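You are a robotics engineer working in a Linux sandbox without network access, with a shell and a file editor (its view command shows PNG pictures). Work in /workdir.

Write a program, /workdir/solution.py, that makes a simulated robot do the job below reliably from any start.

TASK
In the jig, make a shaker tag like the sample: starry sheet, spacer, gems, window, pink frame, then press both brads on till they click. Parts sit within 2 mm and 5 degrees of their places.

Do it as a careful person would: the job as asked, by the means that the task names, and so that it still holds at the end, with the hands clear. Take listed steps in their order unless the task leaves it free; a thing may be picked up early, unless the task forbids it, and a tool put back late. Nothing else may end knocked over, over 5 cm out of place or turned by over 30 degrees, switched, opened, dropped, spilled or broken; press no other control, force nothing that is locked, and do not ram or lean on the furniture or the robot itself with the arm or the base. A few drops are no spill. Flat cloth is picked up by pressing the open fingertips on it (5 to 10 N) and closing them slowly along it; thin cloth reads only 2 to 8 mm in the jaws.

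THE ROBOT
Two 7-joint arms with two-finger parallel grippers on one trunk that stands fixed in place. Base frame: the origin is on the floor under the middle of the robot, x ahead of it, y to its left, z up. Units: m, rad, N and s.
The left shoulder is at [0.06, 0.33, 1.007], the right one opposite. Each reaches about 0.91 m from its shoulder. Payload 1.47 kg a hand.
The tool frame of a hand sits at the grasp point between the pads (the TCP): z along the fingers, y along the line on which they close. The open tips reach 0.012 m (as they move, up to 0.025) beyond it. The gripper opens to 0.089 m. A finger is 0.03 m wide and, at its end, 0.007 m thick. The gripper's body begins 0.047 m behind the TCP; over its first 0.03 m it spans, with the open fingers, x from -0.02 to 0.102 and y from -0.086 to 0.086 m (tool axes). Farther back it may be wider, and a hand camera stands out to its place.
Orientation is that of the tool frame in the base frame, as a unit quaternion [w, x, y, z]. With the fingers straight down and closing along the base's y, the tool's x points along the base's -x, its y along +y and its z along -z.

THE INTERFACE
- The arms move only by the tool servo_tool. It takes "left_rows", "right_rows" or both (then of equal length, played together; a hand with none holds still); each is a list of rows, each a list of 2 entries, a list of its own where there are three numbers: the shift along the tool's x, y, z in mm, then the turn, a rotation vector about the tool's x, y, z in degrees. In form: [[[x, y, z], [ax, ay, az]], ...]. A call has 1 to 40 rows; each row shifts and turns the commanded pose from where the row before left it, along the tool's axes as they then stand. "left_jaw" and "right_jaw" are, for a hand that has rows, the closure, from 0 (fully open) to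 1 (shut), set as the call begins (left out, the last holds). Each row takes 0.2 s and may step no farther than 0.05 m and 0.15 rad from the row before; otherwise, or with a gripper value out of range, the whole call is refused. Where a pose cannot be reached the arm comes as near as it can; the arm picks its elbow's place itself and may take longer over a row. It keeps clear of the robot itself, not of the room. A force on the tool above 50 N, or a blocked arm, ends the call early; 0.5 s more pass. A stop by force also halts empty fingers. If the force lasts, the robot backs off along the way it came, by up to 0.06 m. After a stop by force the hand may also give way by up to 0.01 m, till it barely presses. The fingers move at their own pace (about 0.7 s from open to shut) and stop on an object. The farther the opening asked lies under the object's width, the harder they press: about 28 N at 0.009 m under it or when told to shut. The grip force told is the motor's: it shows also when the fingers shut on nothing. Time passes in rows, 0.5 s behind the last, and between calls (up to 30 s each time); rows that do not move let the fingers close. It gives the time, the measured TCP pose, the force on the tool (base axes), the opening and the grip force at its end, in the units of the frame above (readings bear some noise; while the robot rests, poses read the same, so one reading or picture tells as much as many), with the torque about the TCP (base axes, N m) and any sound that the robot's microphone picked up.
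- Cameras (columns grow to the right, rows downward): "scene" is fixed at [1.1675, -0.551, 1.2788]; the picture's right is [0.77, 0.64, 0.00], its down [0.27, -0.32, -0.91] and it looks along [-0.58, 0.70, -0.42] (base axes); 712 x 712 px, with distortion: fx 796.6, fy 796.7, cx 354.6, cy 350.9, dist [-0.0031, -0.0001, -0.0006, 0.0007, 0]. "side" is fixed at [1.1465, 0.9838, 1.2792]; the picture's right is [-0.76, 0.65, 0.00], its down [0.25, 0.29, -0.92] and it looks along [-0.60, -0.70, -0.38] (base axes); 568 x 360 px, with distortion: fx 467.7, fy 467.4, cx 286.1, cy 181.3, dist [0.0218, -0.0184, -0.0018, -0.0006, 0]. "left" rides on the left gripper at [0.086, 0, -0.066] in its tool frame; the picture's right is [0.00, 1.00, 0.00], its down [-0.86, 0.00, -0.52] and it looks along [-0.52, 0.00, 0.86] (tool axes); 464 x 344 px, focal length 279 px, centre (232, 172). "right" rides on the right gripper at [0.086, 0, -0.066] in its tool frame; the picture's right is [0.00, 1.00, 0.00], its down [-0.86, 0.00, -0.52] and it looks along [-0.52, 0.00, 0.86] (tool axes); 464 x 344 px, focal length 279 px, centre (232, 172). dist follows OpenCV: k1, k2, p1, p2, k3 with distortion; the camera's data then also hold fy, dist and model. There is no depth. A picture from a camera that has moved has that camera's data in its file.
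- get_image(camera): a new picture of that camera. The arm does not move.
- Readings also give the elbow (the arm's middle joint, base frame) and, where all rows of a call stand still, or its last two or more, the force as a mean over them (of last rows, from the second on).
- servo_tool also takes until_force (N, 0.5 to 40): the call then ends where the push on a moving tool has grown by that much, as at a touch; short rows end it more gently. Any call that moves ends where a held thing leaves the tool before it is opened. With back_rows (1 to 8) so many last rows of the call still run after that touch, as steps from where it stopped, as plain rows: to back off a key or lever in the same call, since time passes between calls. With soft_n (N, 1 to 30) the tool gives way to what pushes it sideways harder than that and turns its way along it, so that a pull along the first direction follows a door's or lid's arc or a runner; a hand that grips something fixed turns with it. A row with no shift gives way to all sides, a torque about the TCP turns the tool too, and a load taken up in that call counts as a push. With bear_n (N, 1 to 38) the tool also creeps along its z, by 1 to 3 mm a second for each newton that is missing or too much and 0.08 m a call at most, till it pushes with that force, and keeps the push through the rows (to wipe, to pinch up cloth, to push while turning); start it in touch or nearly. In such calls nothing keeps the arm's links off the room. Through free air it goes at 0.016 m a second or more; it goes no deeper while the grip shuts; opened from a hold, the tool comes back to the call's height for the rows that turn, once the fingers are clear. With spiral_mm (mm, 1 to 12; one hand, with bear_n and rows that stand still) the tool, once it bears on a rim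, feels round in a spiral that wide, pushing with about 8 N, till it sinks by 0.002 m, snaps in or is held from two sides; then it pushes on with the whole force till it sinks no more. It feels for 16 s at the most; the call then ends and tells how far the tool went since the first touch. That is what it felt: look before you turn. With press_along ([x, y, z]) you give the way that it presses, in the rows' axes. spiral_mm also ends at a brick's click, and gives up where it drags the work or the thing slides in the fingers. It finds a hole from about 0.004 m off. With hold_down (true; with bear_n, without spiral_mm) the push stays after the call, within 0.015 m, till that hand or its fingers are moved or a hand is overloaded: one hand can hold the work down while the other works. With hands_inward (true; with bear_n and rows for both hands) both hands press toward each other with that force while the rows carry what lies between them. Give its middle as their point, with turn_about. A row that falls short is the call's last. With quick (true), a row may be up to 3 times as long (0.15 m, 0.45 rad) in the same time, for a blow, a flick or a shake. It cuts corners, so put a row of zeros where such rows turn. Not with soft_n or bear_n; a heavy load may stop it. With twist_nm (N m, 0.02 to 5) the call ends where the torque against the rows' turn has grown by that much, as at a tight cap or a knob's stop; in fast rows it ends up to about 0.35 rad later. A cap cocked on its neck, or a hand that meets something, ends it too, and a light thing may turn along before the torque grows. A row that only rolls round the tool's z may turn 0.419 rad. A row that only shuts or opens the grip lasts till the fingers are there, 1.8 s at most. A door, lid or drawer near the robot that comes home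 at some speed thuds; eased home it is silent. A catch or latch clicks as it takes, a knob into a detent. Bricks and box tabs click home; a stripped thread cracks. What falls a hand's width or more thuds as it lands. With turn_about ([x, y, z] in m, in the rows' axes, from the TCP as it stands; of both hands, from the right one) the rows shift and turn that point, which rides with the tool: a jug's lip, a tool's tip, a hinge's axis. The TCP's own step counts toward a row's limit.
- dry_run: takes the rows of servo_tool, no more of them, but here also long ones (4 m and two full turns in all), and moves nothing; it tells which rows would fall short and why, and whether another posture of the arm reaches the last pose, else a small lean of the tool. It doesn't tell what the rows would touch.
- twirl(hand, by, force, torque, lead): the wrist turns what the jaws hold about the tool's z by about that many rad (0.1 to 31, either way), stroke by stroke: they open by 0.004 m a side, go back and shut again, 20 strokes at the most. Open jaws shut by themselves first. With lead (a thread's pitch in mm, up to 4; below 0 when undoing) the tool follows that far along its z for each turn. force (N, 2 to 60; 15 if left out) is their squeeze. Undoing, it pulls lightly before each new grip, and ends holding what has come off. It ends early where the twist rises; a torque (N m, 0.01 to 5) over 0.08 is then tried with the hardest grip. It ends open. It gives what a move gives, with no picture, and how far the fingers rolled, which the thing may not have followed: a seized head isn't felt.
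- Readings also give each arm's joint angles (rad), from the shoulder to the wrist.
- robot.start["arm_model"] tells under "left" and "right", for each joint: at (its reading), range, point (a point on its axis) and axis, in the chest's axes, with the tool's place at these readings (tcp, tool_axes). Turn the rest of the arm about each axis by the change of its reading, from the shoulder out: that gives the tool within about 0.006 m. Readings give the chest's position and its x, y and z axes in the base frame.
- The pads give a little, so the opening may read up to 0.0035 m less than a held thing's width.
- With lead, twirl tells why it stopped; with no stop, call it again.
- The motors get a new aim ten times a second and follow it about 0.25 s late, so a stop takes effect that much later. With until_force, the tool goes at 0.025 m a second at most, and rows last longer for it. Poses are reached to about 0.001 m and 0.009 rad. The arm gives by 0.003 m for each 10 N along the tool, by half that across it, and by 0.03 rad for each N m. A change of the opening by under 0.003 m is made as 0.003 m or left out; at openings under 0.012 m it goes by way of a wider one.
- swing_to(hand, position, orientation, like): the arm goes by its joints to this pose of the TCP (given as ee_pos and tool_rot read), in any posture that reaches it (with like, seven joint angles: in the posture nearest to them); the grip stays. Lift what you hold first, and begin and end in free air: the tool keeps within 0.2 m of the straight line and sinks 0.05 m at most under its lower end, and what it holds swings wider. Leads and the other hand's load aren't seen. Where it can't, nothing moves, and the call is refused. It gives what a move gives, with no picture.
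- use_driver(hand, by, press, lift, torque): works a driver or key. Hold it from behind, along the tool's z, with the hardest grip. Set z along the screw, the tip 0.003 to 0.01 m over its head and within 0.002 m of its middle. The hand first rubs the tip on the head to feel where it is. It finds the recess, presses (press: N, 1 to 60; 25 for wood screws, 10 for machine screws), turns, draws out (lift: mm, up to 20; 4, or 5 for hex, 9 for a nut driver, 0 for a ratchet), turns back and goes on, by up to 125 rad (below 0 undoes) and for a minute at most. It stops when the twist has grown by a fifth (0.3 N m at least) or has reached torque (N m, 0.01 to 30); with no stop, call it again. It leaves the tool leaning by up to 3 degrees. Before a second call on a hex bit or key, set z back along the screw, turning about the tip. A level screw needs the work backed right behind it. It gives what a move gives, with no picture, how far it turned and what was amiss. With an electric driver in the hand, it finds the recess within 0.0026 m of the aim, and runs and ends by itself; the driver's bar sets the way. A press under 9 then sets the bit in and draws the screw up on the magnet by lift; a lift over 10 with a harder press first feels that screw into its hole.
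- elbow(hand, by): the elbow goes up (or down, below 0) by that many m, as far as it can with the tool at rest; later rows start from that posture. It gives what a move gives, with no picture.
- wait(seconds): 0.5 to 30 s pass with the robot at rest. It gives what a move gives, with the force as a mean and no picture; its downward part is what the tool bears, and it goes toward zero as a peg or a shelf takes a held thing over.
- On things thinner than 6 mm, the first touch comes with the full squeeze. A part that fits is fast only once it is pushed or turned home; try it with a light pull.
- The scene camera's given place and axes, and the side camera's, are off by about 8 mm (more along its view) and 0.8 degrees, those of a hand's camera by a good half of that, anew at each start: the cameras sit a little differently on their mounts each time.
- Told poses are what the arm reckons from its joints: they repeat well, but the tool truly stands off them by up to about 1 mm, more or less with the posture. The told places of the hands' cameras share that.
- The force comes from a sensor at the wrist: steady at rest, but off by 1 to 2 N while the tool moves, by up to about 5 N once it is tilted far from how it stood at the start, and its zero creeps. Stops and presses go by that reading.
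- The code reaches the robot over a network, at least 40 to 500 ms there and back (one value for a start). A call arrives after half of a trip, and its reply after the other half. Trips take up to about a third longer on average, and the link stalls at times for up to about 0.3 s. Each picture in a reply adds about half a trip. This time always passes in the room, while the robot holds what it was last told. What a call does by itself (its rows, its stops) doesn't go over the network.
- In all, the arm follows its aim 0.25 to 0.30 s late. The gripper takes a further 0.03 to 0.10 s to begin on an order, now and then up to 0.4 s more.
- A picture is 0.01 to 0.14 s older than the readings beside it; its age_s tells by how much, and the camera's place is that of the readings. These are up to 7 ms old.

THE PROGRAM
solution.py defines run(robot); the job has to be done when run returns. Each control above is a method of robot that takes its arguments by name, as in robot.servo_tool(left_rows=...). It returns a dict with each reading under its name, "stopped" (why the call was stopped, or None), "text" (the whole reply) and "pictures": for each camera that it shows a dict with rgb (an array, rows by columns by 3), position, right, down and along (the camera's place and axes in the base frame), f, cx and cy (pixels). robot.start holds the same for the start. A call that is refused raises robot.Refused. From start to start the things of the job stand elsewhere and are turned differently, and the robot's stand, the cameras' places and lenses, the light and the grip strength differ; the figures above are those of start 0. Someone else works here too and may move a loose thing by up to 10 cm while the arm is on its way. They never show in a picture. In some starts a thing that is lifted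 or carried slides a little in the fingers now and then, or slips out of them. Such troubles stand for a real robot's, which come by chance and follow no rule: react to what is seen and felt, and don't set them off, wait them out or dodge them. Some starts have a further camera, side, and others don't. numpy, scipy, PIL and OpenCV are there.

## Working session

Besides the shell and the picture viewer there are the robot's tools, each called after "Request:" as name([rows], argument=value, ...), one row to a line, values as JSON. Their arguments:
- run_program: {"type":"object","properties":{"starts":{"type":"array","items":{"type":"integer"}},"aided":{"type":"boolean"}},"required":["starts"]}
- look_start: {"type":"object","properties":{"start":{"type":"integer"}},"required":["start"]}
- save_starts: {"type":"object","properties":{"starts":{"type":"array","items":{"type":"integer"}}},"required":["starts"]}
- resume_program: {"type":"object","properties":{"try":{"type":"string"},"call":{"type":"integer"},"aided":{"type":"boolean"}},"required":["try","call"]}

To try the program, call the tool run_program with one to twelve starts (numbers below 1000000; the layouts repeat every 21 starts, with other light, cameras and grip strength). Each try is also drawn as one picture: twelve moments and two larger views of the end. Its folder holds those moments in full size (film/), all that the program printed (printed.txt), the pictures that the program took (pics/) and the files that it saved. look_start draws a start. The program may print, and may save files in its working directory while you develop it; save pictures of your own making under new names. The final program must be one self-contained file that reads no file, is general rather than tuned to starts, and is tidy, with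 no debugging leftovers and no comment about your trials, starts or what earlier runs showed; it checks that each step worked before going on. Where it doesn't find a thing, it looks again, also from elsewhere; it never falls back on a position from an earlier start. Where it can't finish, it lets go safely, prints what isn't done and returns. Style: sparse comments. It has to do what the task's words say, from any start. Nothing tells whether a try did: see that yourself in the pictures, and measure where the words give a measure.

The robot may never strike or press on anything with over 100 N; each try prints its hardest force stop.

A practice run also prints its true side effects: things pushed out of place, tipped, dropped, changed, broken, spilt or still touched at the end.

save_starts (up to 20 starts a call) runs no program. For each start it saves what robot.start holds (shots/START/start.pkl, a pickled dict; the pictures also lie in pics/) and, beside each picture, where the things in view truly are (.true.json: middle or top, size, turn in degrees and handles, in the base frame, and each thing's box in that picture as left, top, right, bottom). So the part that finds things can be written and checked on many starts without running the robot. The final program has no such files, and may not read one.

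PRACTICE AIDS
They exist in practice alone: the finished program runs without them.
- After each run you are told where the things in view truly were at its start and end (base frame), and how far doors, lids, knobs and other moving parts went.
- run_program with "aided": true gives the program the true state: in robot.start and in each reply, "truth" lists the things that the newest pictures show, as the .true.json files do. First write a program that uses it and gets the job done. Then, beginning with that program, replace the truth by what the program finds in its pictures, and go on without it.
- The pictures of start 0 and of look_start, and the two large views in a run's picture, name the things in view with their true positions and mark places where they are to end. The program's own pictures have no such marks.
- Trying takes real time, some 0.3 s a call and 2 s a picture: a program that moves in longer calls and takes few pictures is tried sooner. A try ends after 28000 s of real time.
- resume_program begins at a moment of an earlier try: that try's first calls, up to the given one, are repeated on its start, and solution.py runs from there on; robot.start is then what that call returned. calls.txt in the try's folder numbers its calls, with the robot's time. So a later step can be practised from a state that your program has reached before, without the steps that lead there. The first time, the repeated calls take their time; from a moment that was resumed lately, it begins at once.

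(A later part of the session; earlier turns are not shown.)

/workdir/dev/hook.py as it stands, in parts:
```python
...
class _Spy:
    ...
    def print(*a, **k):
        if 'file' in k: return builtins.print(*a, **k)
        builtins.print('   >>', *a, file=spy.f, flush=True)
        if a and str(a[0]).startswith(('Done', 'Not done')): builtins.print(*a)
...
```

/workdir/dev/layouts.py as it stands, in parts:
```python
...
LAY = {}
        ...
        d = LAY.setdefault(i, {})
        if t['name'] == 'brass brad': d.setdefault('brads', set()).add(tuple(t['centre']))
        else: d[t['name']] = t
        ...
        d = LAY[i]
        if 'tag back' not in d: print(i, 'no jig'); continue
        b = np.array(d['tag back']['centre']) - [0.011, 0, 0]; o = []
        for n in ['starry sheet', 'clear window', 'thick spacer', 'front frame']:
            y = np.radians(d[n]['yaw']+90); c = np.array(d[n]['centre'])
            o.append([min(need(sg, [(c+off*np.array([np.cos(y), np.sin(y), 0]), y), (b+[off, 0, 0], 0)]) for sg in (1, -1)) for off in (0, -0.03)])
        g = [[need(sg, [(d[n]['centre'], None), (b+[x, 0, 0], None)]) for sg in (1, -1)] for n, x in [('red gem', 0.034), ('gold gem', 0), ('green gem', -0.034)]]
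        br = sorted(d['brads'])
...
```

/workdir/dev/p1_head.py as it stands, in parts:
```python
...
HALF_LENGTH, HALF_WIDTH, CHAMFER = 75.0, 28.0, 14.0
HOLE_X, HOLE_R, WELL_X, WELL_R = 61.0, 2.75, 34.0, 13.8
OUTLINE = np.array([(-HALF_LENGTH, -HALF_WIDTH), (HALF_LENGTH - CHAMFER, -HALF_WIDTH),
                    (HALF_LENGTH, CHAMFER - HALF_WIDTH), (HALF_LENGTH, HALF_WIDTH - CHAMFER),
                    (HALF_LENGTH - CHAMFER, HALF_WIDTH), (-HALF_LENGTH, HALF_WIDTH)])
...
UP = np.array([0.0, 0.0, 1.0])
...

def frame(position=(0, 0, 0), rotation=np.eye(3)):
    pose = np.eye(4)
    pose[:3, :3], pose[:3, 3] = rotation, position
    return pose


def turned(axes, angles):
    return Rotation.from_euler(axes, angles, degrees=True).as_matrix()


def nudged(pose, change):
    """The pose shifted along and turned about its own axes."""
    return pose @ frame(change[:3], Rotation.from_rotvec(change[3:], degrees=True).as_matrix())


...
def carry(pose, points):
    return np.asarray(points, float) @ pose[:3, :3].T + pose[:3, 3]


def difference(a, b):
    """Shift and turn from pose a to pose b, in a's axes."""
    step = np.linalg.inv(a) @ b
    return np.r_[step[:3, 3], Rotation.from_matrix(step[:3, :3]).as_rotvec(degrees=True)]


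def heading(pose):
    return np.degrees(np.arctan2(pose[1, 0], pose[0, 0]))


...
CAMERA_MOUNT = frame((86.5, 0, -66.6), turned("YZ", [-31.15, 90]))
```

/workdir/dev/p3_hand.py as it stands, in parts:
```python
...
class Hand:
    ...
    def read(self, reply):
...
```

```bash
cd /workdir; cat > dev/util.py <<'EOF'
import cv2, numpy as np, pickle, glob, os
def load(f): return pickle.load(open(f, 'rb'))
def sheet(ims, cols, out='/workdir/view/a.png', labels=None, scale=1):
    ims = [np.ascontiguousarray(i[:, :, ::-1] if i.ndim == 3 else cv2.cvtColor(i, cv2.COLOR_GRAY2BGR)).astype(np.uint8) for i in ims]
    if scale != 1: ims = [cv2.resize(i, None, fx=scale, fy=scale, interpolation=cv2.INTER_AREA if scale < 1 else cv2.INTER_CUBIC) for i in ims]
    h, w = max(i.shape[0] for i in ims), max(i.shape[1] for i in ims)
    ims = [cv2.copyMakeBorder(i, 0, h - i.shape[0], 0, w - i.shape[1], 0) for i in ims]
    for k, i in enumerate(ims):
        if labels: cv2.putText(i, str(labels[k]), (4, 16), 0, 0.55, (0, 255, 255), 2)
    while len(ims) % cols: ims.append(np.zeros_like(ims[0]))
    cv2.imwrite(out, np.vstack([np.hstack(ims[r:r + cols]) for r in range(0, len(ims), cols)]))
def views(run): return sorted(glob.glob(f'/workdir/runs/{run}/v*.pkl'))
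EOF
cd dev; python3 -c "
from util import *
ims=[];lb=[]
for s in [0,2,5,7,8,11,14,18,20,33]:
    v=views(f'009_start{s}')
    for f in (v[0],v[2]): ims.append(load(f)['rgb']); lb.append(s)
sheet(ims,5,labels=lb,scale=0.85)
"; grep -h 'REFUSED\|out of reach' ../runs/009*/log.txt | cut -c1-300; grep swing ../runs/009_start20/log.txt | cut -c1-150
```

```text
1 swing l t4 520.4 520.8 980.0 F [0.3, 0.4, 0.7] o88.7 g0 q -0.3 -0.1 -0.1 2.2 0.0 0.8 -0.0 
2 swing r t8 519.7 -520.6 980.0 F [0.2, -0.1, 0.0] o88.7 g0 q -0.3 -0.1 -0.1 2.2 0.0 0.8 -0.1 
3 swing l t9 640.8 269.3 997.9 F [0.8, 0.5, 0.2] o88.7 g0 q -0.1 0.0 0.2 2.1 -0.2 0.4 0.2 
7 swing l t13 517.8 520.6 984.1 F [0.3, 0.5, 0.7] o88.7 g0 q -0.3 -0.1 -0.1 2.2 0.0 0.8 -0.1 
8 swing r t16 641.1 -140.1 998.7 F [0.0, -0.1, 0.0] o88.7 g0 q 0.8 0.2 -0.5 2.0 -0.2 0.5 0.5 
12 swing r t22 519.3 -518.7 979.7 F [0.0, -0.1, -0.1] o88.7 g0 q -0.4 -0.1 0.0 2.2 0.0 0.8 -0.1 
13 swing l t25 649.5 171.1 921.6 F [0.6, 0.5, 0.3] o88.7 g0 q 0.5 0.3 -0.3 2.1 -0.3 0.3 0.5 
44 swing l t75 518.1 519.7 982.8 F [0.4, 0.2, 0.4] o88.7 g0 q -0.4 -0.1 -0.0 2.2 0.0 0.8 -0.0 
45 swing r t78 649.3 171.8 916.7 F [-0.3, -0.3, -0.3] o88.7 g0 q 1.2 1.0 -0.7 1.0 0.3 0.9 0.7 
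68 swing r t115 519.7 -518.8 979.8 F [0.2, 0.1, 0.2] o88.7 g0 q -0.4 -0.1 -0.0 2.2 0.0 0.8 -0.1 
```

View /workdir/view/a.png

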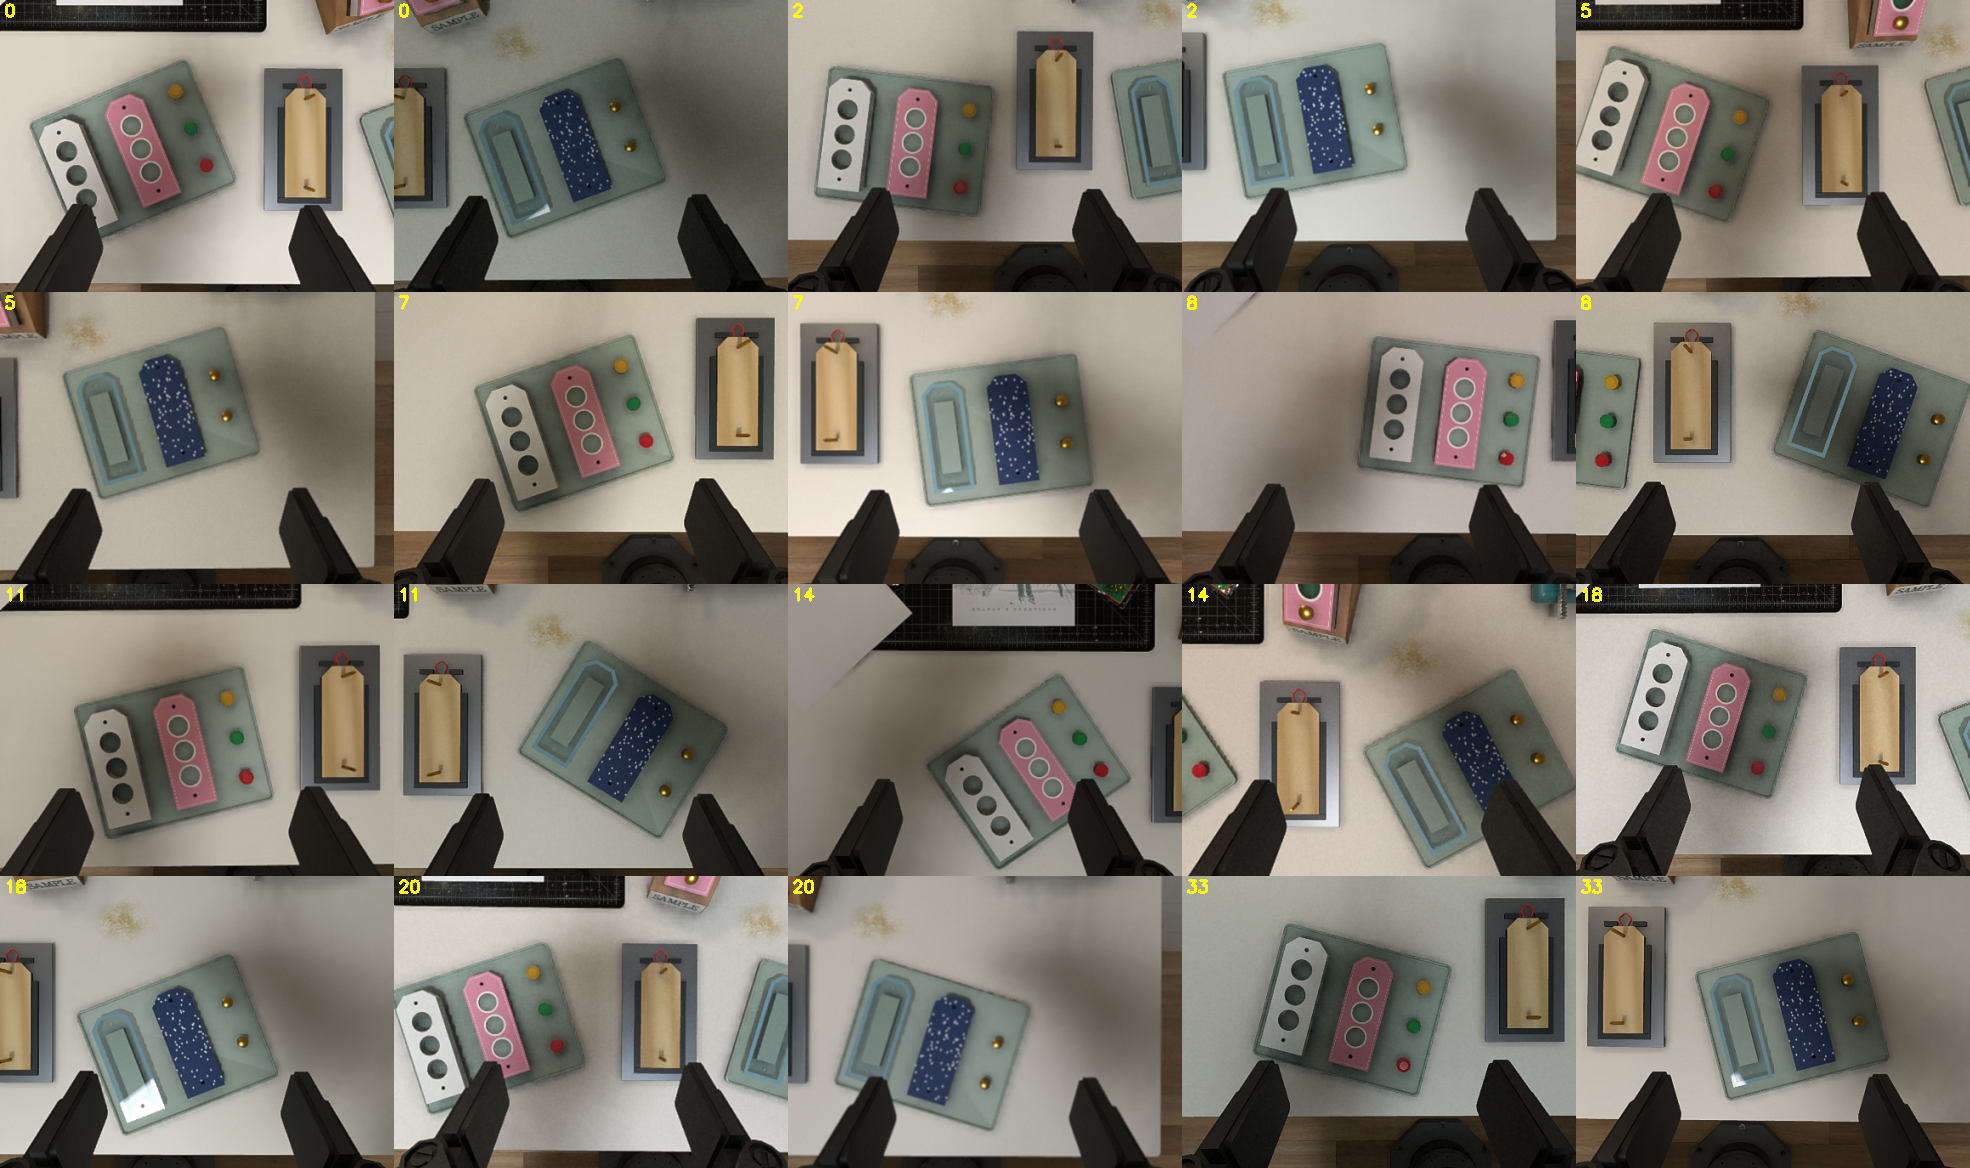

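```bash
cd /workdir/dev; python3 -c "
from util import *
ims=[];lb=[]
for s in [0,2,5,7,8,11,14,18,20,33]:
    v=[load(f) for f in views(f'009_start{s}')[4:]]
    l=[p for p in v if p['side']=='left']; r=[p for p in v if p['side']=='right']
    ims+= [l[-4]['rgb'][:260,60:400], r[-2]['rgb'][30:300,140:330], r[-1]['rgb'][100:300,160:310]]; lb+=[s]*3
ims=[np.hstack([cv2.copyMakeBorder(i,0,270-i.shape[0],0,0,0) for i in ims[k:k+3]]) for k in range(0,30,3)]
sheet(ims,3,labels=lb[::3],scale=0.95)
"
```

```text
(no output)
```

View /workdir/view/a.png

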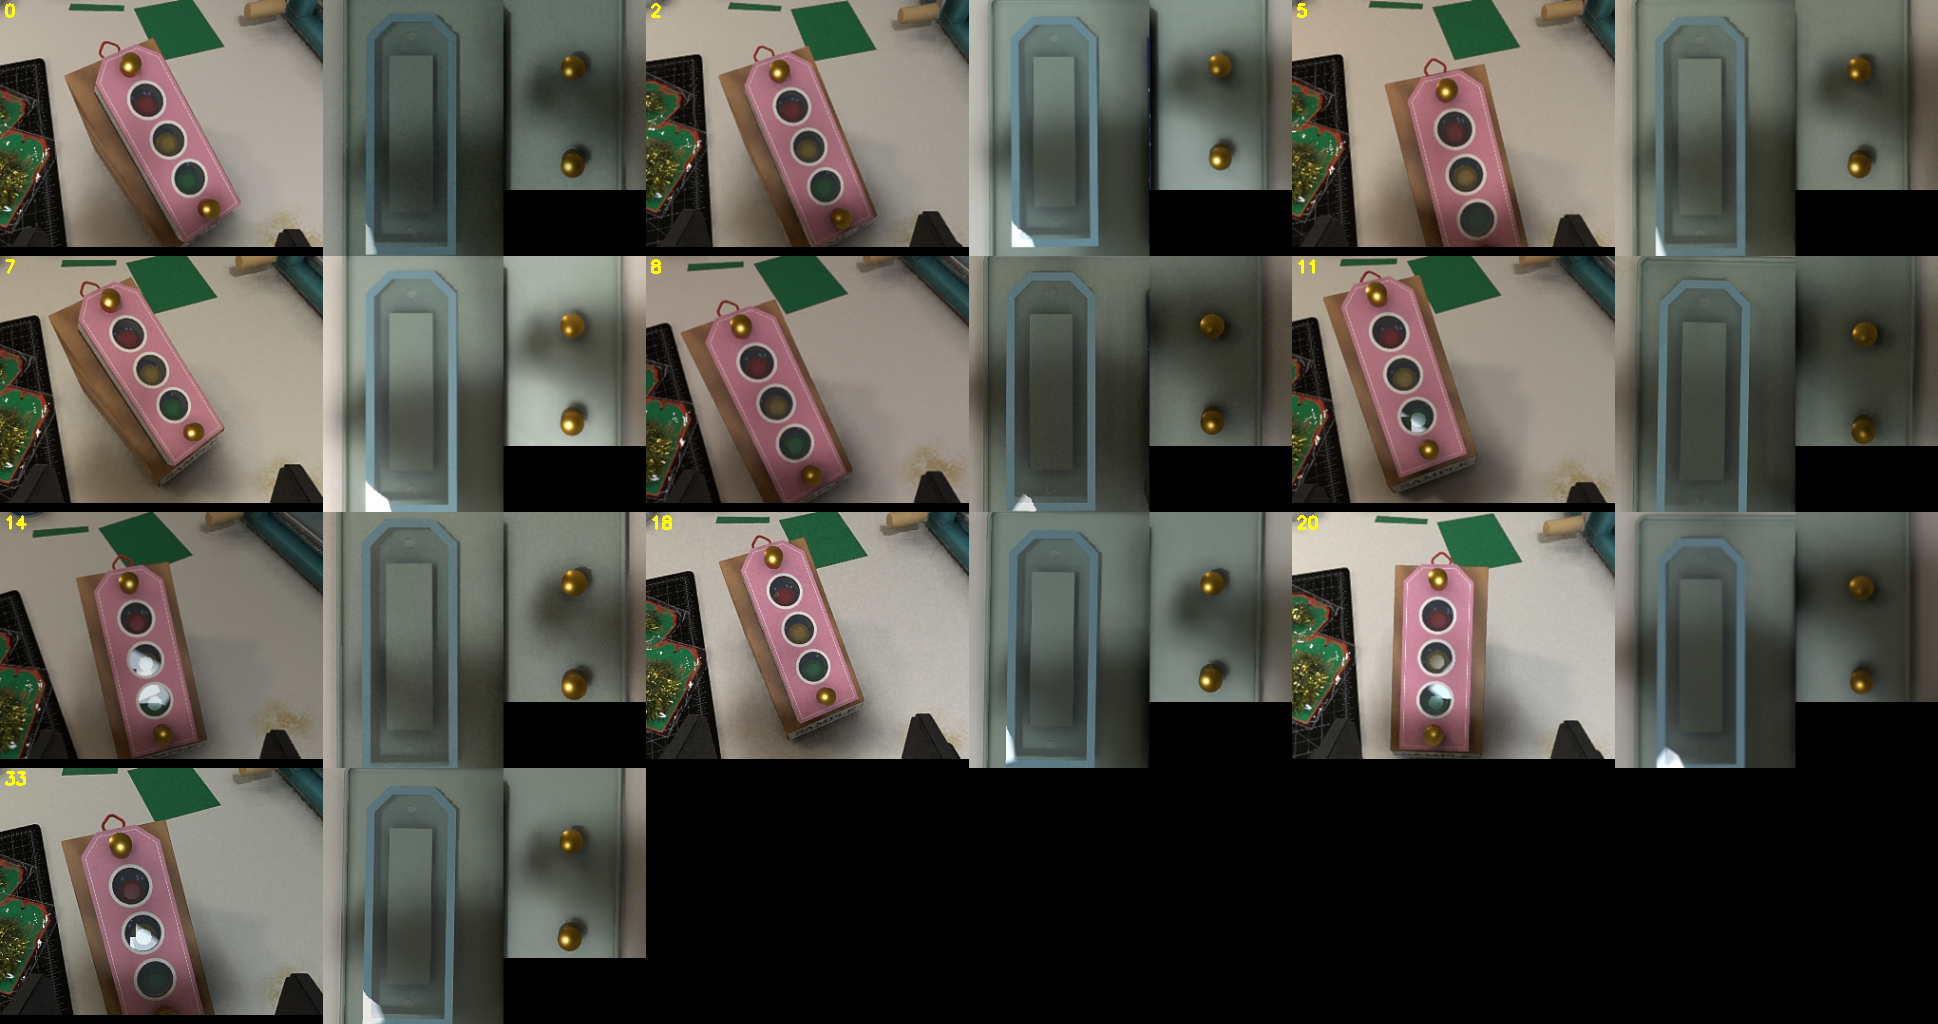

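```bash
cd /workdir/dev; cat > colstat.py <<'EOF'
from util import *
np.set_printoptions(precision=2, suppress=True, linewidth=220)
out = {}
for s in [0,2,5,7,8,11,14,18,20,33]:
    V = [load(f) for f in views(f'009_start{s}')]
    for side, sv in (('left', V[0]), ('right', V[2])):
        im = sv['rgb'].reshape(-1, 3).astype(float) + 4
        br = im[im.sum(1) > np.median(im.sum(1))]
        w = np.median(np.log(br / br[:, 1:2]), 0)
        out.setdefault('white', []).append(np.r_[w[[0, 2]], np.median(br[:, 1])])
        vs = [p for p in V[4:] if p['side'] == side]
        def col(p, xs, ys):
            im = cv2.GaussianBlur(p['rgb'].astype(np.float32), (0, 0), 1) + 4
            c = im[ys, xs].reshape(-1, 3); l = np.log(c / c[:, 1:2]) - w
            return np.r_[np.median(l, 0)[[0, 2]], np.median(c[:, 1])]
        def best(p, fn, box, n):
            im = cv2.GaussianBlur(p['rgb'].astype(np.float32), (0, 0), 1)[box[2]:box[3], box[0]:box[1]] + 4
            c = im.reshape(-1, 3); l = np.log(c / c[:, 1:2]) - w
            k = np.argsort(-fn(l[:, 0], l[:, 2], c[:, 1]))[:n]
            return np.r_[np.median(l[k], 0)[[0, 2]], np.median(c[k, 1])]
        add = lambda n, v: out.setdefault(n, []).append(v)
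        add('back', col(vs[0], slice(215, 250), slice(120, 220)))
        if side == 'left':
            add('frame', best(vs[-3], lambda a, b, g: a, (170, 290, 60, 280), 8000))
            add('spacer', best(vs[-2], lambda a, b, g: g, (200, 265, 60, 280), 8000))
            add('gold', best(vs[-1], lambda a, b, g: -b, (190, 275, 130, 215), 600))
            add('green', best(vs[-1], lambda a, b, g: -a, (190, 275, 215, 310), 600))
            add('red', best(sv, lambda a, b, g: a * (g > 15), (100, 464, 120, 260), 100))
        else:
            add('starry', best(vs[-3], lambda a, b, g: b, (170, 290, 60, 280), 10000))
            add('rim', best(vs[-2], lambda a, b, g: b - a, (160, 300, 30, 300), 3500))
            add('pane', col(vs[-2], slice(222, 242), slice(120, 220)))
            add('brad', best(vs[-1], lambda a, b, g: -b, (190, 275, 130, 215), 350))
            add('tray', col(vs[-1], slice(215, 250), slice(205, 235)))
for n, v in out.items():
    v = np.array(v); print('%7s' % n, 'mean', v.mean(0), 'min', v.min(0), 'max', v.max(0))
EOF
python3 colstat.py
```

```text
  white mean [  0.03  -0.07 171.55] min [ -0.01  -0.1  130.  ] max [  0.07  -0.03 204.  ]
   back mean [ 0.17 -0.31 85.64] min [ 0.12 -0.34 62.16] max [  0.18  -0.24 171.12]
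  frame mean [ 0.45  0.09 67.82] min [ 0.44  0.08 55.65] max [ 0.46  0.1  80.04]
 spacer mean [ -0.    -0.   137.79] min [ -0.02  -0.02 105.3 ] max [  0.     0.01 173.07]
   gold mean [ 0.3  -1.15 78.62] min [ 0.29 -1.24 68.04] max [ 0.31 -1.09 92.54]
  green mean [-0.78 -0.51 65.49] min [-0.89 -0.58 54.7 ] max [-0.67 -0.45 86.12]
    red mean [ 1.22  0.11 34.52] min [ 0.91  0.03 25.63] max [ 1.52  0.19 41.26]
 starry mean [-0.28  0.49 43.62] min [-0.31  0.48 24.98] max [-0.27  0.52 64.48]
    rim mean [ -0.27   0.13 124.92] min [ -0.28   0.12 102.26] max [ -0.26   0.14 157.22]
   pane mean [-0.12 -0.04 88.8 ] min [-0.14 -0.06 65.28] max [ -0.09  -0.01 111.39]
   brad mean [ 0.28 -1.26 60.9 ] min [ 0.26 -1.36 48.73] max [ 0.29 -1.17 82.55]
   tray mean [-0.08 -0.06 78.52] min [-0.09 -0.12 61.16] max [ -0.06  -0.03 109.61]
```

```bash
cd /workdir; cat > dev/p2_vision.py <<'EOF'


# ---------------------------------------------------------------- the parts' shapes

def polygon_edge(corners, spacing=4.0):
    """Points along a counter-clockwise polygon, and their outward normals."""
    points, normals = [], []
    for a, b in zip(corners, np.roll(corners, -1, axis=0)):
        length = np.linalg.norm(b - a)
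        along = np.linspace(2.5, length - 2.5, int(length / spacing))[:, None] / length
        points.append(a + along * (b - a))
        normals.append(np.tile([b[1] - a[1], a[0] - b[0]], (len(along), 1)) / length)
    return np.vstack(points), np.vstack(normals)


def circle(count):
    angles = np.arange(count) * 2 * np.pi / count
    return np.c_[np.cos(angles), np.sin(angles)]


def inset(margin):
    cut = margin * np.tan(np.pi / 8)
    return OUTLINE + [(margin, margin), (-cut, margin), (-margin, cut),
                      (-margin, -cut), (-cut, -margin), (margin, -margin)]


class Part:
    """A kind of part. Its colour is (log red/green, log blue/green) against white."""

    def __init__(self, name, colour, tolerance, thickness):
        self.name, self.colour, self.tolerance, self.thickness = name, colour, tolerance, thickness


class Layer(Part):
    width = 2 * HALF_WIDTH

    def __init__(self, *part, holes=False, wells=0.0, rim=0.0):
        super().__init__(*part)
        self.wells, self.rim = wells, rim
        edges = [polygon_edge(OUTLINE)]
        if rim:
            points, normals = polygon_edge(inset(rim))
            edges.append((points, -normals))
        rounds = [(x, HOLE_R, 8) for x in (-HOLE_X, HOLE_X) if holes]
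        rounds += [(x, wells, 16) for x in (-WELL_X, 0, WELL_X) if wells]
        edges += [((x, 0) + radius * circle(count), -circle(count)) for x, radius, count in rounds]
        self.points, self.normals = (np.pad(np.vstack(rows), ((0, 0), (0, 1))) for rows in zip(*edges))

    def edges(self, view, pose):
        """Edge points in the part's frame, and their outward normals in the picture."""
        tangents = np.cross(UP, self.normals)
        way = view.pixels(carry(pose, self.points + 0.1 * tangents)) - view.pixels(carry(pose, self.points))
        return self.points, way[:, ::-1] * (-1, 1) / np.linalg.norm(way, axis=1)[:, None]

    def stencil(self, yaw, cell):
        """Weights that sum to one on the part's face and to minus one beside it."""
        half = int(88 / cell)

        def filled(polygon):
            image = np.zeros((2 * half + 1,) * 2, np.uint8)
            corners = polygon @ turned("z", yaw)[:2, :2].T / cell + half
            return cv2.fillPoly(image, [np.round(16 * corners).astype(np.int32)], 255, cv2.LINE_AA, 4) / 255

        face, beside = filled(inset(1)), filled(inset(-7)) - filled(inset(-1))
        if self.rim:
            face, beside = face - filled(inset(self.rim)), beside + filled(inset(self.rim + 1)) - filled(inset(11))
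        if self.wells:
            wells = sum(filled((x, 0) + self.wells * circle(24)) for x in (-WELL_X, 0, WELL_X))
            face, beside = face - wells, beside + 3 * wells
        return (face / face.sum() - beside / beside.sum()).astype(np.float32)


class Round(Part):
    """A solid of revolution; its frame lies in the middle of its foot."""

    def __init__(self, name, colour, tolerance, profile):
        super().__init__(name, colour, tolerance, profile[-1][1])
        self.width = 2 * profile[0][0]
        self.points = np.vstack([np.c_[radius * circle(48), np.full(48, z)] for radius, z in profile])

    def edges(self, view, pose):
        normals = circle(36)
        return self.points[(view.pixels(carry(pose, self.points)) @ normals.T).argmax(axis=0)], normals

    def silhouette(self, view, pose):
        return cv2.convexHull(view.pixels(carry(pose, self.points)).astype(np.float32))


BACK = Layer("tag back", (0.17, -0.31), 0.12, 4.0)
STARRY = Layer("starry sheet", (-0.26, 0.46), 0.18, 1.5, holes=True)
SPACER = Layer("spacer", (0.0, 0.0), 0.08, 12.0, holes=True, wells=WELL_R)
WINDOW = Layer("window", (-0.26, 0.13), 0.11, 1.5, rim=5.0)
FRAME = Layer("pink frame", (0.42, 0.07), 0.14, 3.0, holes=True, wells=15.0)
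GEM_PROFILE = [(9.8, 0), (9.8, 7), (5.5, 11)]
GEMS = [Round("red gem", (1.2, 0.1), 0.42, GEM_PROFILE), Round("gold gem", (0.3, -1.15), 0.36, GEM_PROFILE),
        Round("green gem", (-0.78, -0.5), 0.3, GEM_PROFILE)]
BRAD = Round("brad", (0.25, -1.15), 0.42, [(7.5, 0), (7.5, 8), (6.5, 9.8), (3.8, 11), (0.1, 11.5)])


# ---------------------------------------------------------------- seeing

class View:
    """A picture of a hand camera, with the tool's pose at that moment."""

    def __init__(self, hand, picture):
        self.hand, self.focal = hand, picture["f"]
        self.centre = np.array([picture["cx"], picture["cy"]]) - 0.5
        axes = Rotation.from_matrix(np.transpose([picture[k] for k in ("right", "down", "along")]))
        self.tool = frame(1000 * np.array(picture["position"]), axes.as_matrix()) @ np.linalg.inv(CAMERA_MOUNT)
        self.rgb = cv2.GaussianBlur(np.asarray(picture["rgb"], np.float32), (0, 0), 0.7)
        self.size = np.array(self.rgb.shape[1::-1])
        self.light = self.rgb[..., 1]
        logs = np.log(cv2.GaussianBlur(self.rgb, (0, 0), 0.7) + 4)
        chroma = logs[..., [0, 2]] - logs[..., [1]]
        if hand.white is None:
            hand.white = np.median(chroma[self.light > np.median(self.light)], axis=0)
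        self.chroma = chroma - hand.white
        self.cache = {}

    @property
    def camera(self):
        return self.tool @ self.hand.mount

    def pixels(self, points):
        camera = self.camera
        local = (np.atleast_2d(points) - camera[:3, 3]) @ camera[:3, :3]
        return self.focal * local[:, :2] / np.maximum(local[:, 2:], 1) + self.centre

    def ray(self, pixel):
        return self.camera[:3, :3] @ np.r_[(np.asarray(pixel) - self.centre) / self.focal, 1]

    def point(self, pixel, height):
        origin, ray = self.camera[:3, 3], self.ray(pixel)
        return origin + ray * (height - origin[2]) / min(ray[2], -0.2)

    def shows(self, pixels, margin=3):
        return ((pixels > margin) & (pixels < self.size - 1 - margin)).all(axis=-1)

    def scale(self, point):
        """Pixels per mm at this point."""
        return self.focal / max((point - self.camera[:3, 3]) @ self.camera[:3, 2], 20)

    def likeness(self, part):
        """From 0 to 1, how much each pixel has the part's colour."""
        if part not in self.cache:
            like = np.exp(-((self.chroma - part.colour) ** 2).sum(axis=2) / (2 * part.tolerance ** 2))
            if part is SPACER:
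                brightest = cv2.blur(cv2.dilate(self.light, np.ones((21, 21))), (11, 11))
                like *= np.minimum(self.light / (0.9 * brightest + 1), 1) ** 3 * np.clip(self.light / 30 - 1, 0, 1)
            self.cache[part] = like.astype(np.float32)
        return self.cache[part]


def sample(image, pixels):
    pixels = np.asarray(pixels, np.float32)
    return cv2.remap(image, pixels[..., 0], pixels[..., 1], cv2.INTER_LINEAR)


def match_edges(view, part, pose, reach):
    """Finds the part's edges within reach (pixels) of where the pose puts them.

    Far searches go by colour, near ones by contrast, which is more exact.
    """
    points, normals = part.edges(view, pose)
    pixels = view.pixels(carry(pose, points))
    steps = np.arange(-reach - 1, reach + 1.1, 0.25)
    lines = pixels[:, None] + steps[:, None] * normals[:, None]
    like = view.likeness(part)
    if reach > 2:
        profile = sample(like, lines)
        strength = (profile[:, :-8] - profile[:, 8:]) * (1 - 0.4 * (steps[4:-4] / reach) ** 2)
        steps, least = steps[4:-4], 0.12
    else:
        profile = sample(view.rgb, lines)
        strength = np.linalg.norm(profile[:, :-4] - profile[:, 4:], axis=2)
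        steps, least = steps[2:-2], 3.0
    rows, best = np.arange(len(points)), strength.argmax(axis=1)
    inner = np.clip(best, 1, len(steps) - 2)
    before, peak, after = (strength[rows, inner + k] for k in (-1, 0, 1))
    offsets = steps[inner] + 0.125 * np.clip((before - after) / np.minimum(before - 2 * peak + after, -1e-6), -1, 1)
    found = pixels + offsets[:, None] * normals
    inside = sample(like, found[:, None] - np.array([[1.5], [2.5], [3.5]]) * normals[:, None]).max(axis=1)
    good = (best == inner) & (peak > least) & (inside > 0.25) & view.shows(found)
    return points[good], found[good], normals[good]


def misfit(view, pose, matches):
    points, found, normals = matches
    return ((view.pixels(carry(pose, points)) - found) * normals).sum(axis=1)


def solve(residuals, guess, spread, noise):
    """Robust least squares, with a prior of the given spread around zero."""
    guess, prior = np.array(guess, float), 1 / np.square(spread)
    for _ in range(4):
        errors = residuals(guess)
        slopes = np.array([residuals(guess + 0.01 * unit) - errors for unit in np.eye(len(guess))]) / 0.01
        weighted = slopes / (noise ** 2 + errors ** 2)
        guess -= np.linalg.solve(weighted @ slopes.T + np.diag(prior), weighted @ errors + prior * guess)
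    return guess


def fit(view, part, guess, spread, reach=5.0):
    """Refines a pose that is good to about reach (mm); also gives the share of edges that fit."""
    change = np.zeros(6)
    widest = max(reach * view.scale(guess[:3, 3]), 4)
    for window in (widest, widest, max(widest / 2, 3), 3, 1.5, 1.5):
        matches = match_edges(view, part, nudged(guess, change), window)
        if len(matches[0]) < 8:
            return guess, 0.0
        change = solve(lambda c: misfit(view, nudged(guess, c), matches), change, spread, window / 4)
    pose = nudged(guess, change)
    return pose, (abs(misfit(view, pose, matches)) < 0.8).sum() / len(part.edges(view, pose)[0])


def best_fit(view, part, guesses, spread, reach=5.0):
    return max((fit(view, part, guess, spread, reach) for guess in guesses), key=lambda result: result[1])


def find_layer(view, part, height, cell=2.0):
    """Searches the whole picture for a layer that lies about level at this height."""
    corners = np.array([view.point(corner * view.size, height)[:2] for corner in np.ndindex(2, 2)])
    below = view.point(view.centre, height)[:2]
    low, high = np.maximum(corners.min(axis=0), below - 300), np.minimum(corners.max(axis=0), below + 300)
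    grid = np.dstack(np.meshgrid(*(np.arange(a - 20, b + 20, cell) for a, b in zip(low, high))))
    pixels = view.pixels(np.c_[grid.reshape(-1, 2), np.full(grid.size // 2, height)]).reshape(grid.shape)
    top = sample(view.likeness(part), pixels)
    peaks = []
    for yaw in range(0, 360, 5):
        _, score, _, (column, row) = cv2.minMaxLoc(
            cv2.filter2D(top, -1, part.stencil(yaw, cell), borderType=cv2.BORDER_CONSTANT))
        peaks.append((score, yaw, *grid[row, column]))
    score, yaw, x, y = max(peaks)
    if score < 0.2:
        return None, 0.0
    guesses = [frame((x, y, height), turned("z", yaw + flip)) for flip in (0, 180)]
    return best_fit(view, part, guesses, (10, 10, 5, 0.3, 0.3, 10))


def centroid(contour):
    moments = cv2.moments(contour)
    return np.array([moments["m10"], moments["m01"]]) / max(moments["m00"], 1e-6)


def find_rounds(view, part, height):
    """All gems or brads of a kind that stand at about this height, as (pose, support)."""
    mask = cv2.morphologyEx((view.likeness(part) > 0.4).astype(np.uint8), cv2.MORPH_CLOSE, np.ones((3, 3)))
    found = []
    for contour in cv2.findContours(mask, cv2.RETR_EXTERNAL, cv2.CHAIN_APPROX_SIMPLE)[0]:
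        hull = cv2.convexHull(contour)
        area = cv2.contourArea(hull) + cv2.arcLength(hull, True) / 2
        if area < 30 or cv2.contourArea(contour) < 0.5 * cv2.contourArea(hull):
            continue
        guess = frame(view.point(centroid(hull), height + 5.5) - 5.5 * UP)
        if not 0.55 < area / cv2.contourArea(part.silhouette(view, guess)) < 1.6:
            continue
        pose, support = fit(view, part, guess, (5, 5, 0.5, 0.01, 0.01, 0.01), 2.5)
        if support > 0.45:
            found.append((pose, support))
    return found


def calibrate(hand, views, guess):
    """Fits the camera's mount and the tag back's pose to pictures from several sides."""
    spread = (8, 8, 8, 0.7, 0.7, 0.7, 20, 20, 20, 0.01, 0.01, 5)
    poses = [fit(view, BACK, pose, (10, 10, 10, 1, 1, 5))[0] for view, pose in views]
    matches = [match_edges(view, BACK, pose, 1.5) for (view, _), pose in zip(views, poses)]

    def residuals(change):
        hand.mount = nudged(CAMERA_MOUNT, change[:6])
        return np.concatenate([misfit(view, nudged(guess, change[6:]), found)
                               for (view, _), found in zip(views, matches)])

    change = np.zeros(12)
    for noise in (10, 3, 1, 0.5, 0.5):
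        change = solve(residuals, change, spread, noise)
    error = np.median(abs(residuals(change)))
    return nudged(guess, change[6:]), error
EOF
cat > dev/offline.py <<'EOF'
import sys; sys.path.insert(0, '/workdir/dev')
from util import *
exec(''.join(open(f'/workdir/dev/{n}.py').read() for n in ('p1_head', 'p2_vision')))
np.set_printoptions(precision=2, suppress=True, linewidth=220)
class H:
    def __init__(s): s.mount, s.white = CAMERA_MOUNT, None
def desc(p): return np.r_[p[:3, 3], Rotation.from_matrix(p[:3, :3]).as_euler('xyz', degrees=True)]
def overlay(view, items, k=2):
    im = cv2.resize(view.rgb, None, fx=k, fy=k, interpolation=cv2.INTER_CUBIC).clip(0, 255).astype(np.uint8)
    for part, pose in items:
        P, _ = part.edges(view, pose)
        for u in view.pixels(carry(pose, P)): cv2.circle(im, tuple(np.round((u + 0.5) * k - 0.5).astype(int).tolist()), 1, (0, 255, 0), -1)
    return im
EOF
cat > dev/t1.py <<'EOF'
from offline import *
import time
NAMES = {'tag back': BACK, 'starry sheet': STARRY, 'thick spacer': SPACER, 'clear window': WINDOW, 'front frame': FRAME, 'red gem': GEMS[0], 'gold gem': GEMS[1], 'green gem': GEMS[2], 'brass brad': BRAD}
from layouts import LAY
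for s in [0,2,5,7,8,11,14,18,20,33]:
    P = [load(f) for f in views(f'009_start{s}')]
    print('start', s)
    for side, sv in (('left', P[0]), ('right', P[2])):
        h = H(); v = View(h, sv); t = time.time(); o = []
        def err(part, pose):
            if part is BRAD: return min((pose[:2, 3] - 1000 * np.array(c[:2]) for c in LAY[s % 21]['brads']), key=np.linalg.norm).round(0)
            n = [k for k in NAMES if NAMES[k] is part][0]
            if n not in LAY[s % 21]: return pose[:2, 3].round(0)
            return (pose[:2, 3] - 1000 * np.array(LAY[s % 21][n]['centre'][:2]) + [11 * (part is BACK), 0]).round(0)
        for part in (BACK, STARRY, SPACER, WINDOW, FRAME):
            pose, sup = find_layer(v, part, 769 if part is BACK else 772 + part.thickness)
            if sup > 0.1: o.append(f'{part.name[:6]} {sup:.2f} {err(part, pose)}{heading(pose):.0f}')
        for part in GEMS + [BRAD]:
            for pose, sup in find_rounds(v, part, 763): o.append(f'{part.name[:4]} {sup:.2f} {err(part, pose)}')
        print(' ', side[0], ' | '.join(o).replace('. ', ' ').replace('.]', ']'))
        vs = [View(h, p) for p in P[4:] if p['side'] == side]
        cal = [(v, find_layer(v, BACK, 769)) for v in vs[:-4 if side == 'left' else -3]]
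        back, e = calibrate(h, [(v, r[0]) for v, r in cal], cal[0][1][0])
        print('     cal', len(cal), np.array([r[1] for v, r in cal]), difference(CAMERA_MOUNT, h.mount), desc(back)[[0, 1, 2, 5]], round(e, 2), round(time.time() - t, 1))
EOF
cd dev; python3 t1.py
```

```text
start 0
  l tag ba 1.00 [-5  1]-0 | spacer 0.85 [-3 -0]22 | pink f 0.70 [-4  0]23 | red  0.97 [-5  1] | gold 0.67 [-3  0] | gree 0.97 [-4 -0]
     cal 5 [1.   0.99 1.   0.99 0.97] [ 0.5  -2.58  3.06  0.36  0.    0.01] [691.27 119.42 770.23  -0.31] 0.17 3.5
  r tag ba 0.56 [-2 -0]0 | starry 0.71 [0 1]20 | spacer 0.20 [ -75 -423]-160 | window 0.73 [-1  0]20 | brad 0.72 [0 1] | brad 0.67 [0 0]
     cal 4 [1.   1.   1.   0.98] [ 2.8  -0.8   3.13 -0.01 -0.2   1.2 ] [690.33 119.95 767.05  -0.58] 0.29 2.7
start 2
  l tag ba 1.00 [741 171]-0 | spacer 0.99 [ 3 -0]-7 | window 0.86 [0 0]10 | pink f 0.68 [2 1]-7 | red  0.75 [2 0] | gold 0.69 [1 0] | gree 0.78 [ 2 -0]
     cal 5 [1.   0.97 0.99 0.99 0.97] [-1.13  3.12 -4.61  0.17  0.26  0.56] [739.91 170.95 769.1   -0.94] 0.16 3.1
  r tag ba 0.16 [ 518 -213]85 | starry 0.80 [ 2 -0]10 | window 0.80 [ 2 -0]10
     cal 1 [0.94] [-0.08 -0.02 -0.01 -0.03  0.18 -0.08] [745.81 171.32 763.27   0.1 ] 0.1 2.3
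start 5
  l tag ba 1.00 [2 2]0 | spacer 0.94 [-1  1]-18 | window 0.32 [1 8]16 | pink f 0.69 [-0  1]-18 | red  0.81 [1 0] | gold 0.75 [1 1] | gold 0.67 [ 133 -225] | gree 0.72 [1 1] | brad 0.67 [ 87 256]
     cal 5 [1.   1.   1.   0.98 0.97] [ 1.76 -0.22 -3.03 -0.35  0.26 -0.07] [689.86 168.38 770.39   0.37] 0.23 3.2
  r starry 0.67 [1 2]16 | window 0.79 [0 2]16 | brad 0.61 [0 2] | brad 0.58 [0 3]
     cal 4 [1.   0.99 1.   0.95] [ 3.33 -0.65 -1.72 -0.17  0.14 -0.79] [689.51 168.39 769.94   0.98] 0.18 2.9
start 7
  l tag ba 1.00 [745  70]-0 | spacer 1.00 [ 4 -1]19 | pink f 0.70 [ 4 -1]19 | red  0.81 [ 6 -1] | gold 0.53 [ 5 -1] | gree 1.00 [ 5 -2]
     cal 5 [1.   1.   0.99 0.98 0.99] [-0.89  3.6  -0.67 -0.08 -0.18  0.39] [740.57  70.5  770.27  -0.28] 0.19 3.1
  r tag ba 1.00 [740  66]0 | starry 0.78 [-0 -3]7 | window 0.95 [ 0 -3]7 | brad 0.78 [ 0 -2] | brad 0.56 [-0 -2]
     cal 4 [1.   0.98 1.   0.99] [-1.45 -2.73  0.14 -0.62 -0.34  1.47] [741.55  69.58 769.6   -1.51] 0.28 2.8
start 8
  l tag ba 0.47 [-214  353]-91 | spacer 0.99 [ 4 -3]-7 | pink f 0.68 [ 4 -2]-7 | red  0.75 [ 4 -1] | gold 0.83 [ 3 -2] | gree 0.86 [ 3 -2] | brad 0.78 [112 435]
     cal 4 [1.   1.   0.97 0.99] [-0.28  0.13 -3.63 -0.3  -0.46  0.23] [741.19 -30.46 770.44  -0.41] 0.19 2.7
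  r tag ba 0.99 [0 4]-0 | starry 0.89 [-0  5]-20 | spacer 0.14 [ -62 -277]-89 | window 1.00 [-0  4]-20 | red  0.86 [1 5] | gold 0.86 [1 4] | gree 0.89 [1 4] | brad 0.92 [-0  7] | brad 0.94 [-0  8] | brad 0.75 [110 444]
     cal 5 [1.   0.99 1.   0.99 0.98] [ 3.9   1.99 -3.14  0.11  0.35  0.84] [740.25 -31.61 770.07  -0.96] 0.19 3.1
start 11
  l tag ba 1.00 [2 6]0 | spacer 0.99 [-0  5]14 | pink f 0.70 [-0  6]14 | red  0.94 [-1  2] | gold 0.92 [2 4] | gree 1.00 [1 4]
     cal 5 [1.   0.99 0.98 0.98 0.95] [ 3.57 -1.35  9.87 -0.02 -0.1  -0.54] [690.77  71.22 769.73   1.05] 0.23 5.3
  r tag ba 1.00 [-5 -1]-0 | starry 0.83 [-7 -0]-32 | window 0.95 [-6  0]-32 | brad 0.86 [-7  0] | brad 0.86 [-6 -0]
     cal 5 [1.   0.99 1.   0.97 0.9 ] [-1.41 -6.85 -0.74 -0.    0.16 -0.29] [691.29  70.54 770.52   0.15] 0.14 4.1
start 14
  l spacer 0.98 [-2  1]34 | pink f 0.61 [-3  0]34 | red  0.64 [0 6] | gold 0.69 [-3  4] | gree 0.81 [-2  5] | brad 0.53 [ 18 495]
     cal 5 [0.96 1.   0.98 0.96 0.93] [ -0.78  -3.62 -11.05  -0.54   0.34   0.1 ] [638.61 -31.03 770.37  -0.14] 0.2 3.9
  r tag ba 0.92 [-0 -1]-0 | starry 0.52 [-0 -0]28 | spacer 0.18 [ 245 -325]77 | window 0.95 [ 0 -0]28 | red  0.83 [-2  8] | gold 0.67 [ 128 -202] | brad 0.92 [-2 -6] | brad 0.86 [ 0 -5] | brad 0.64 [148 293]
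     cal 5 [1.   0.96 1.   0.97 0.96] [-2.74  2.46  8.37  0.34  0.28 -0.91] [638.72 -29.44 770.81   0.81] 0.17 4.6
start 18
  l tag ba 0.92 [6 1]0 | spacer 1.00 [5 0]-17 | pink f 0.70 [5 0]-17 | red  0.75 [ 8 -2] | gold 0.61 [4 1] | gree 0.97 [ 5 -1]
     cal 5 [1.   0.98 0.93 0.99 0.99] [  1.24   3.43 -11.93  -0.38  -0.34  -1.28] [689.86 120.25 770.11   1.49] 0.21 4.9
  r tag ba 0.56 [-1  2]-0 | starry 0.73 [-1  4]21 | spacer 0.11 [-144 -706]-4 | window 0.51 [-1  4]21 | brad 0.86 [-2  5] | brad 0.69 [-3  4]
     cal 4 [1.   0.99 1.   0.94] [ 0.98 -1.44 -4.31 -0.1   0.04 -0.96] [689.08 122.1  770.39   0.62] 0.19 3.6
start 20
  l tag ba 1.00 [693 171]-0 | spacer 0.98 [5 0]18 | window 0.56 [2 2]-17 | pink f 0.61 [4 0]18 | red  0.61 [ 5 -1] | gold 0.56 [ 1 -3] | gree 0.78 [ 3 -2] | brad 0.61 [155 494]
     cal 5 [1.   0.99 1.   0.98 0.99] [ -1.83   1.89 -14.63   0.09   0.36  -1.49] [692.51 170.43 771.64   1.11] 0.22 3.0
  r starry 0.70 [-3  1]-17 | window 0.86 [-3  1]-17
     cal 4 [0.97 0.99 0.86 0.95] [ 0.79 -3.74 -5.8   0.18  0.06 -1.29] [690.93 169.81 771.2    1.11] 0.22 2.6
start 33
  l tag ba 1.00 [ 5 -3]0 | spacer 1.00 [ 5 -4]-15 | pink f 0.70 [ 5 -4]-15 | red  1.00 [ 4 -4] | gold 0.78 [ 5 -5] | gree 0.97 [ 5 -5]
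     cal 5 [0.99 0.99 0.98 0.99 0.99] [-1.67  5.7   3.91  0.04 -0.18  0.11] [738.89  68.69 770.74   0.06] 0.19 3.3
  r tag ba 1.00 [-2 -1]-1 | starry 0.82 [-5  0]14 | window 0.91 [-3  0]14 | brad 0.69 [-5  0] | brad 0.56 [-5 -0]
     cal 4 [1.   0.97 1.   0.98] [ 1.56 -0.82 -2.29  0.24 -0.18 -0.2 ] [738.39  70.   770.57  -0.39] 0.16 3.5
```

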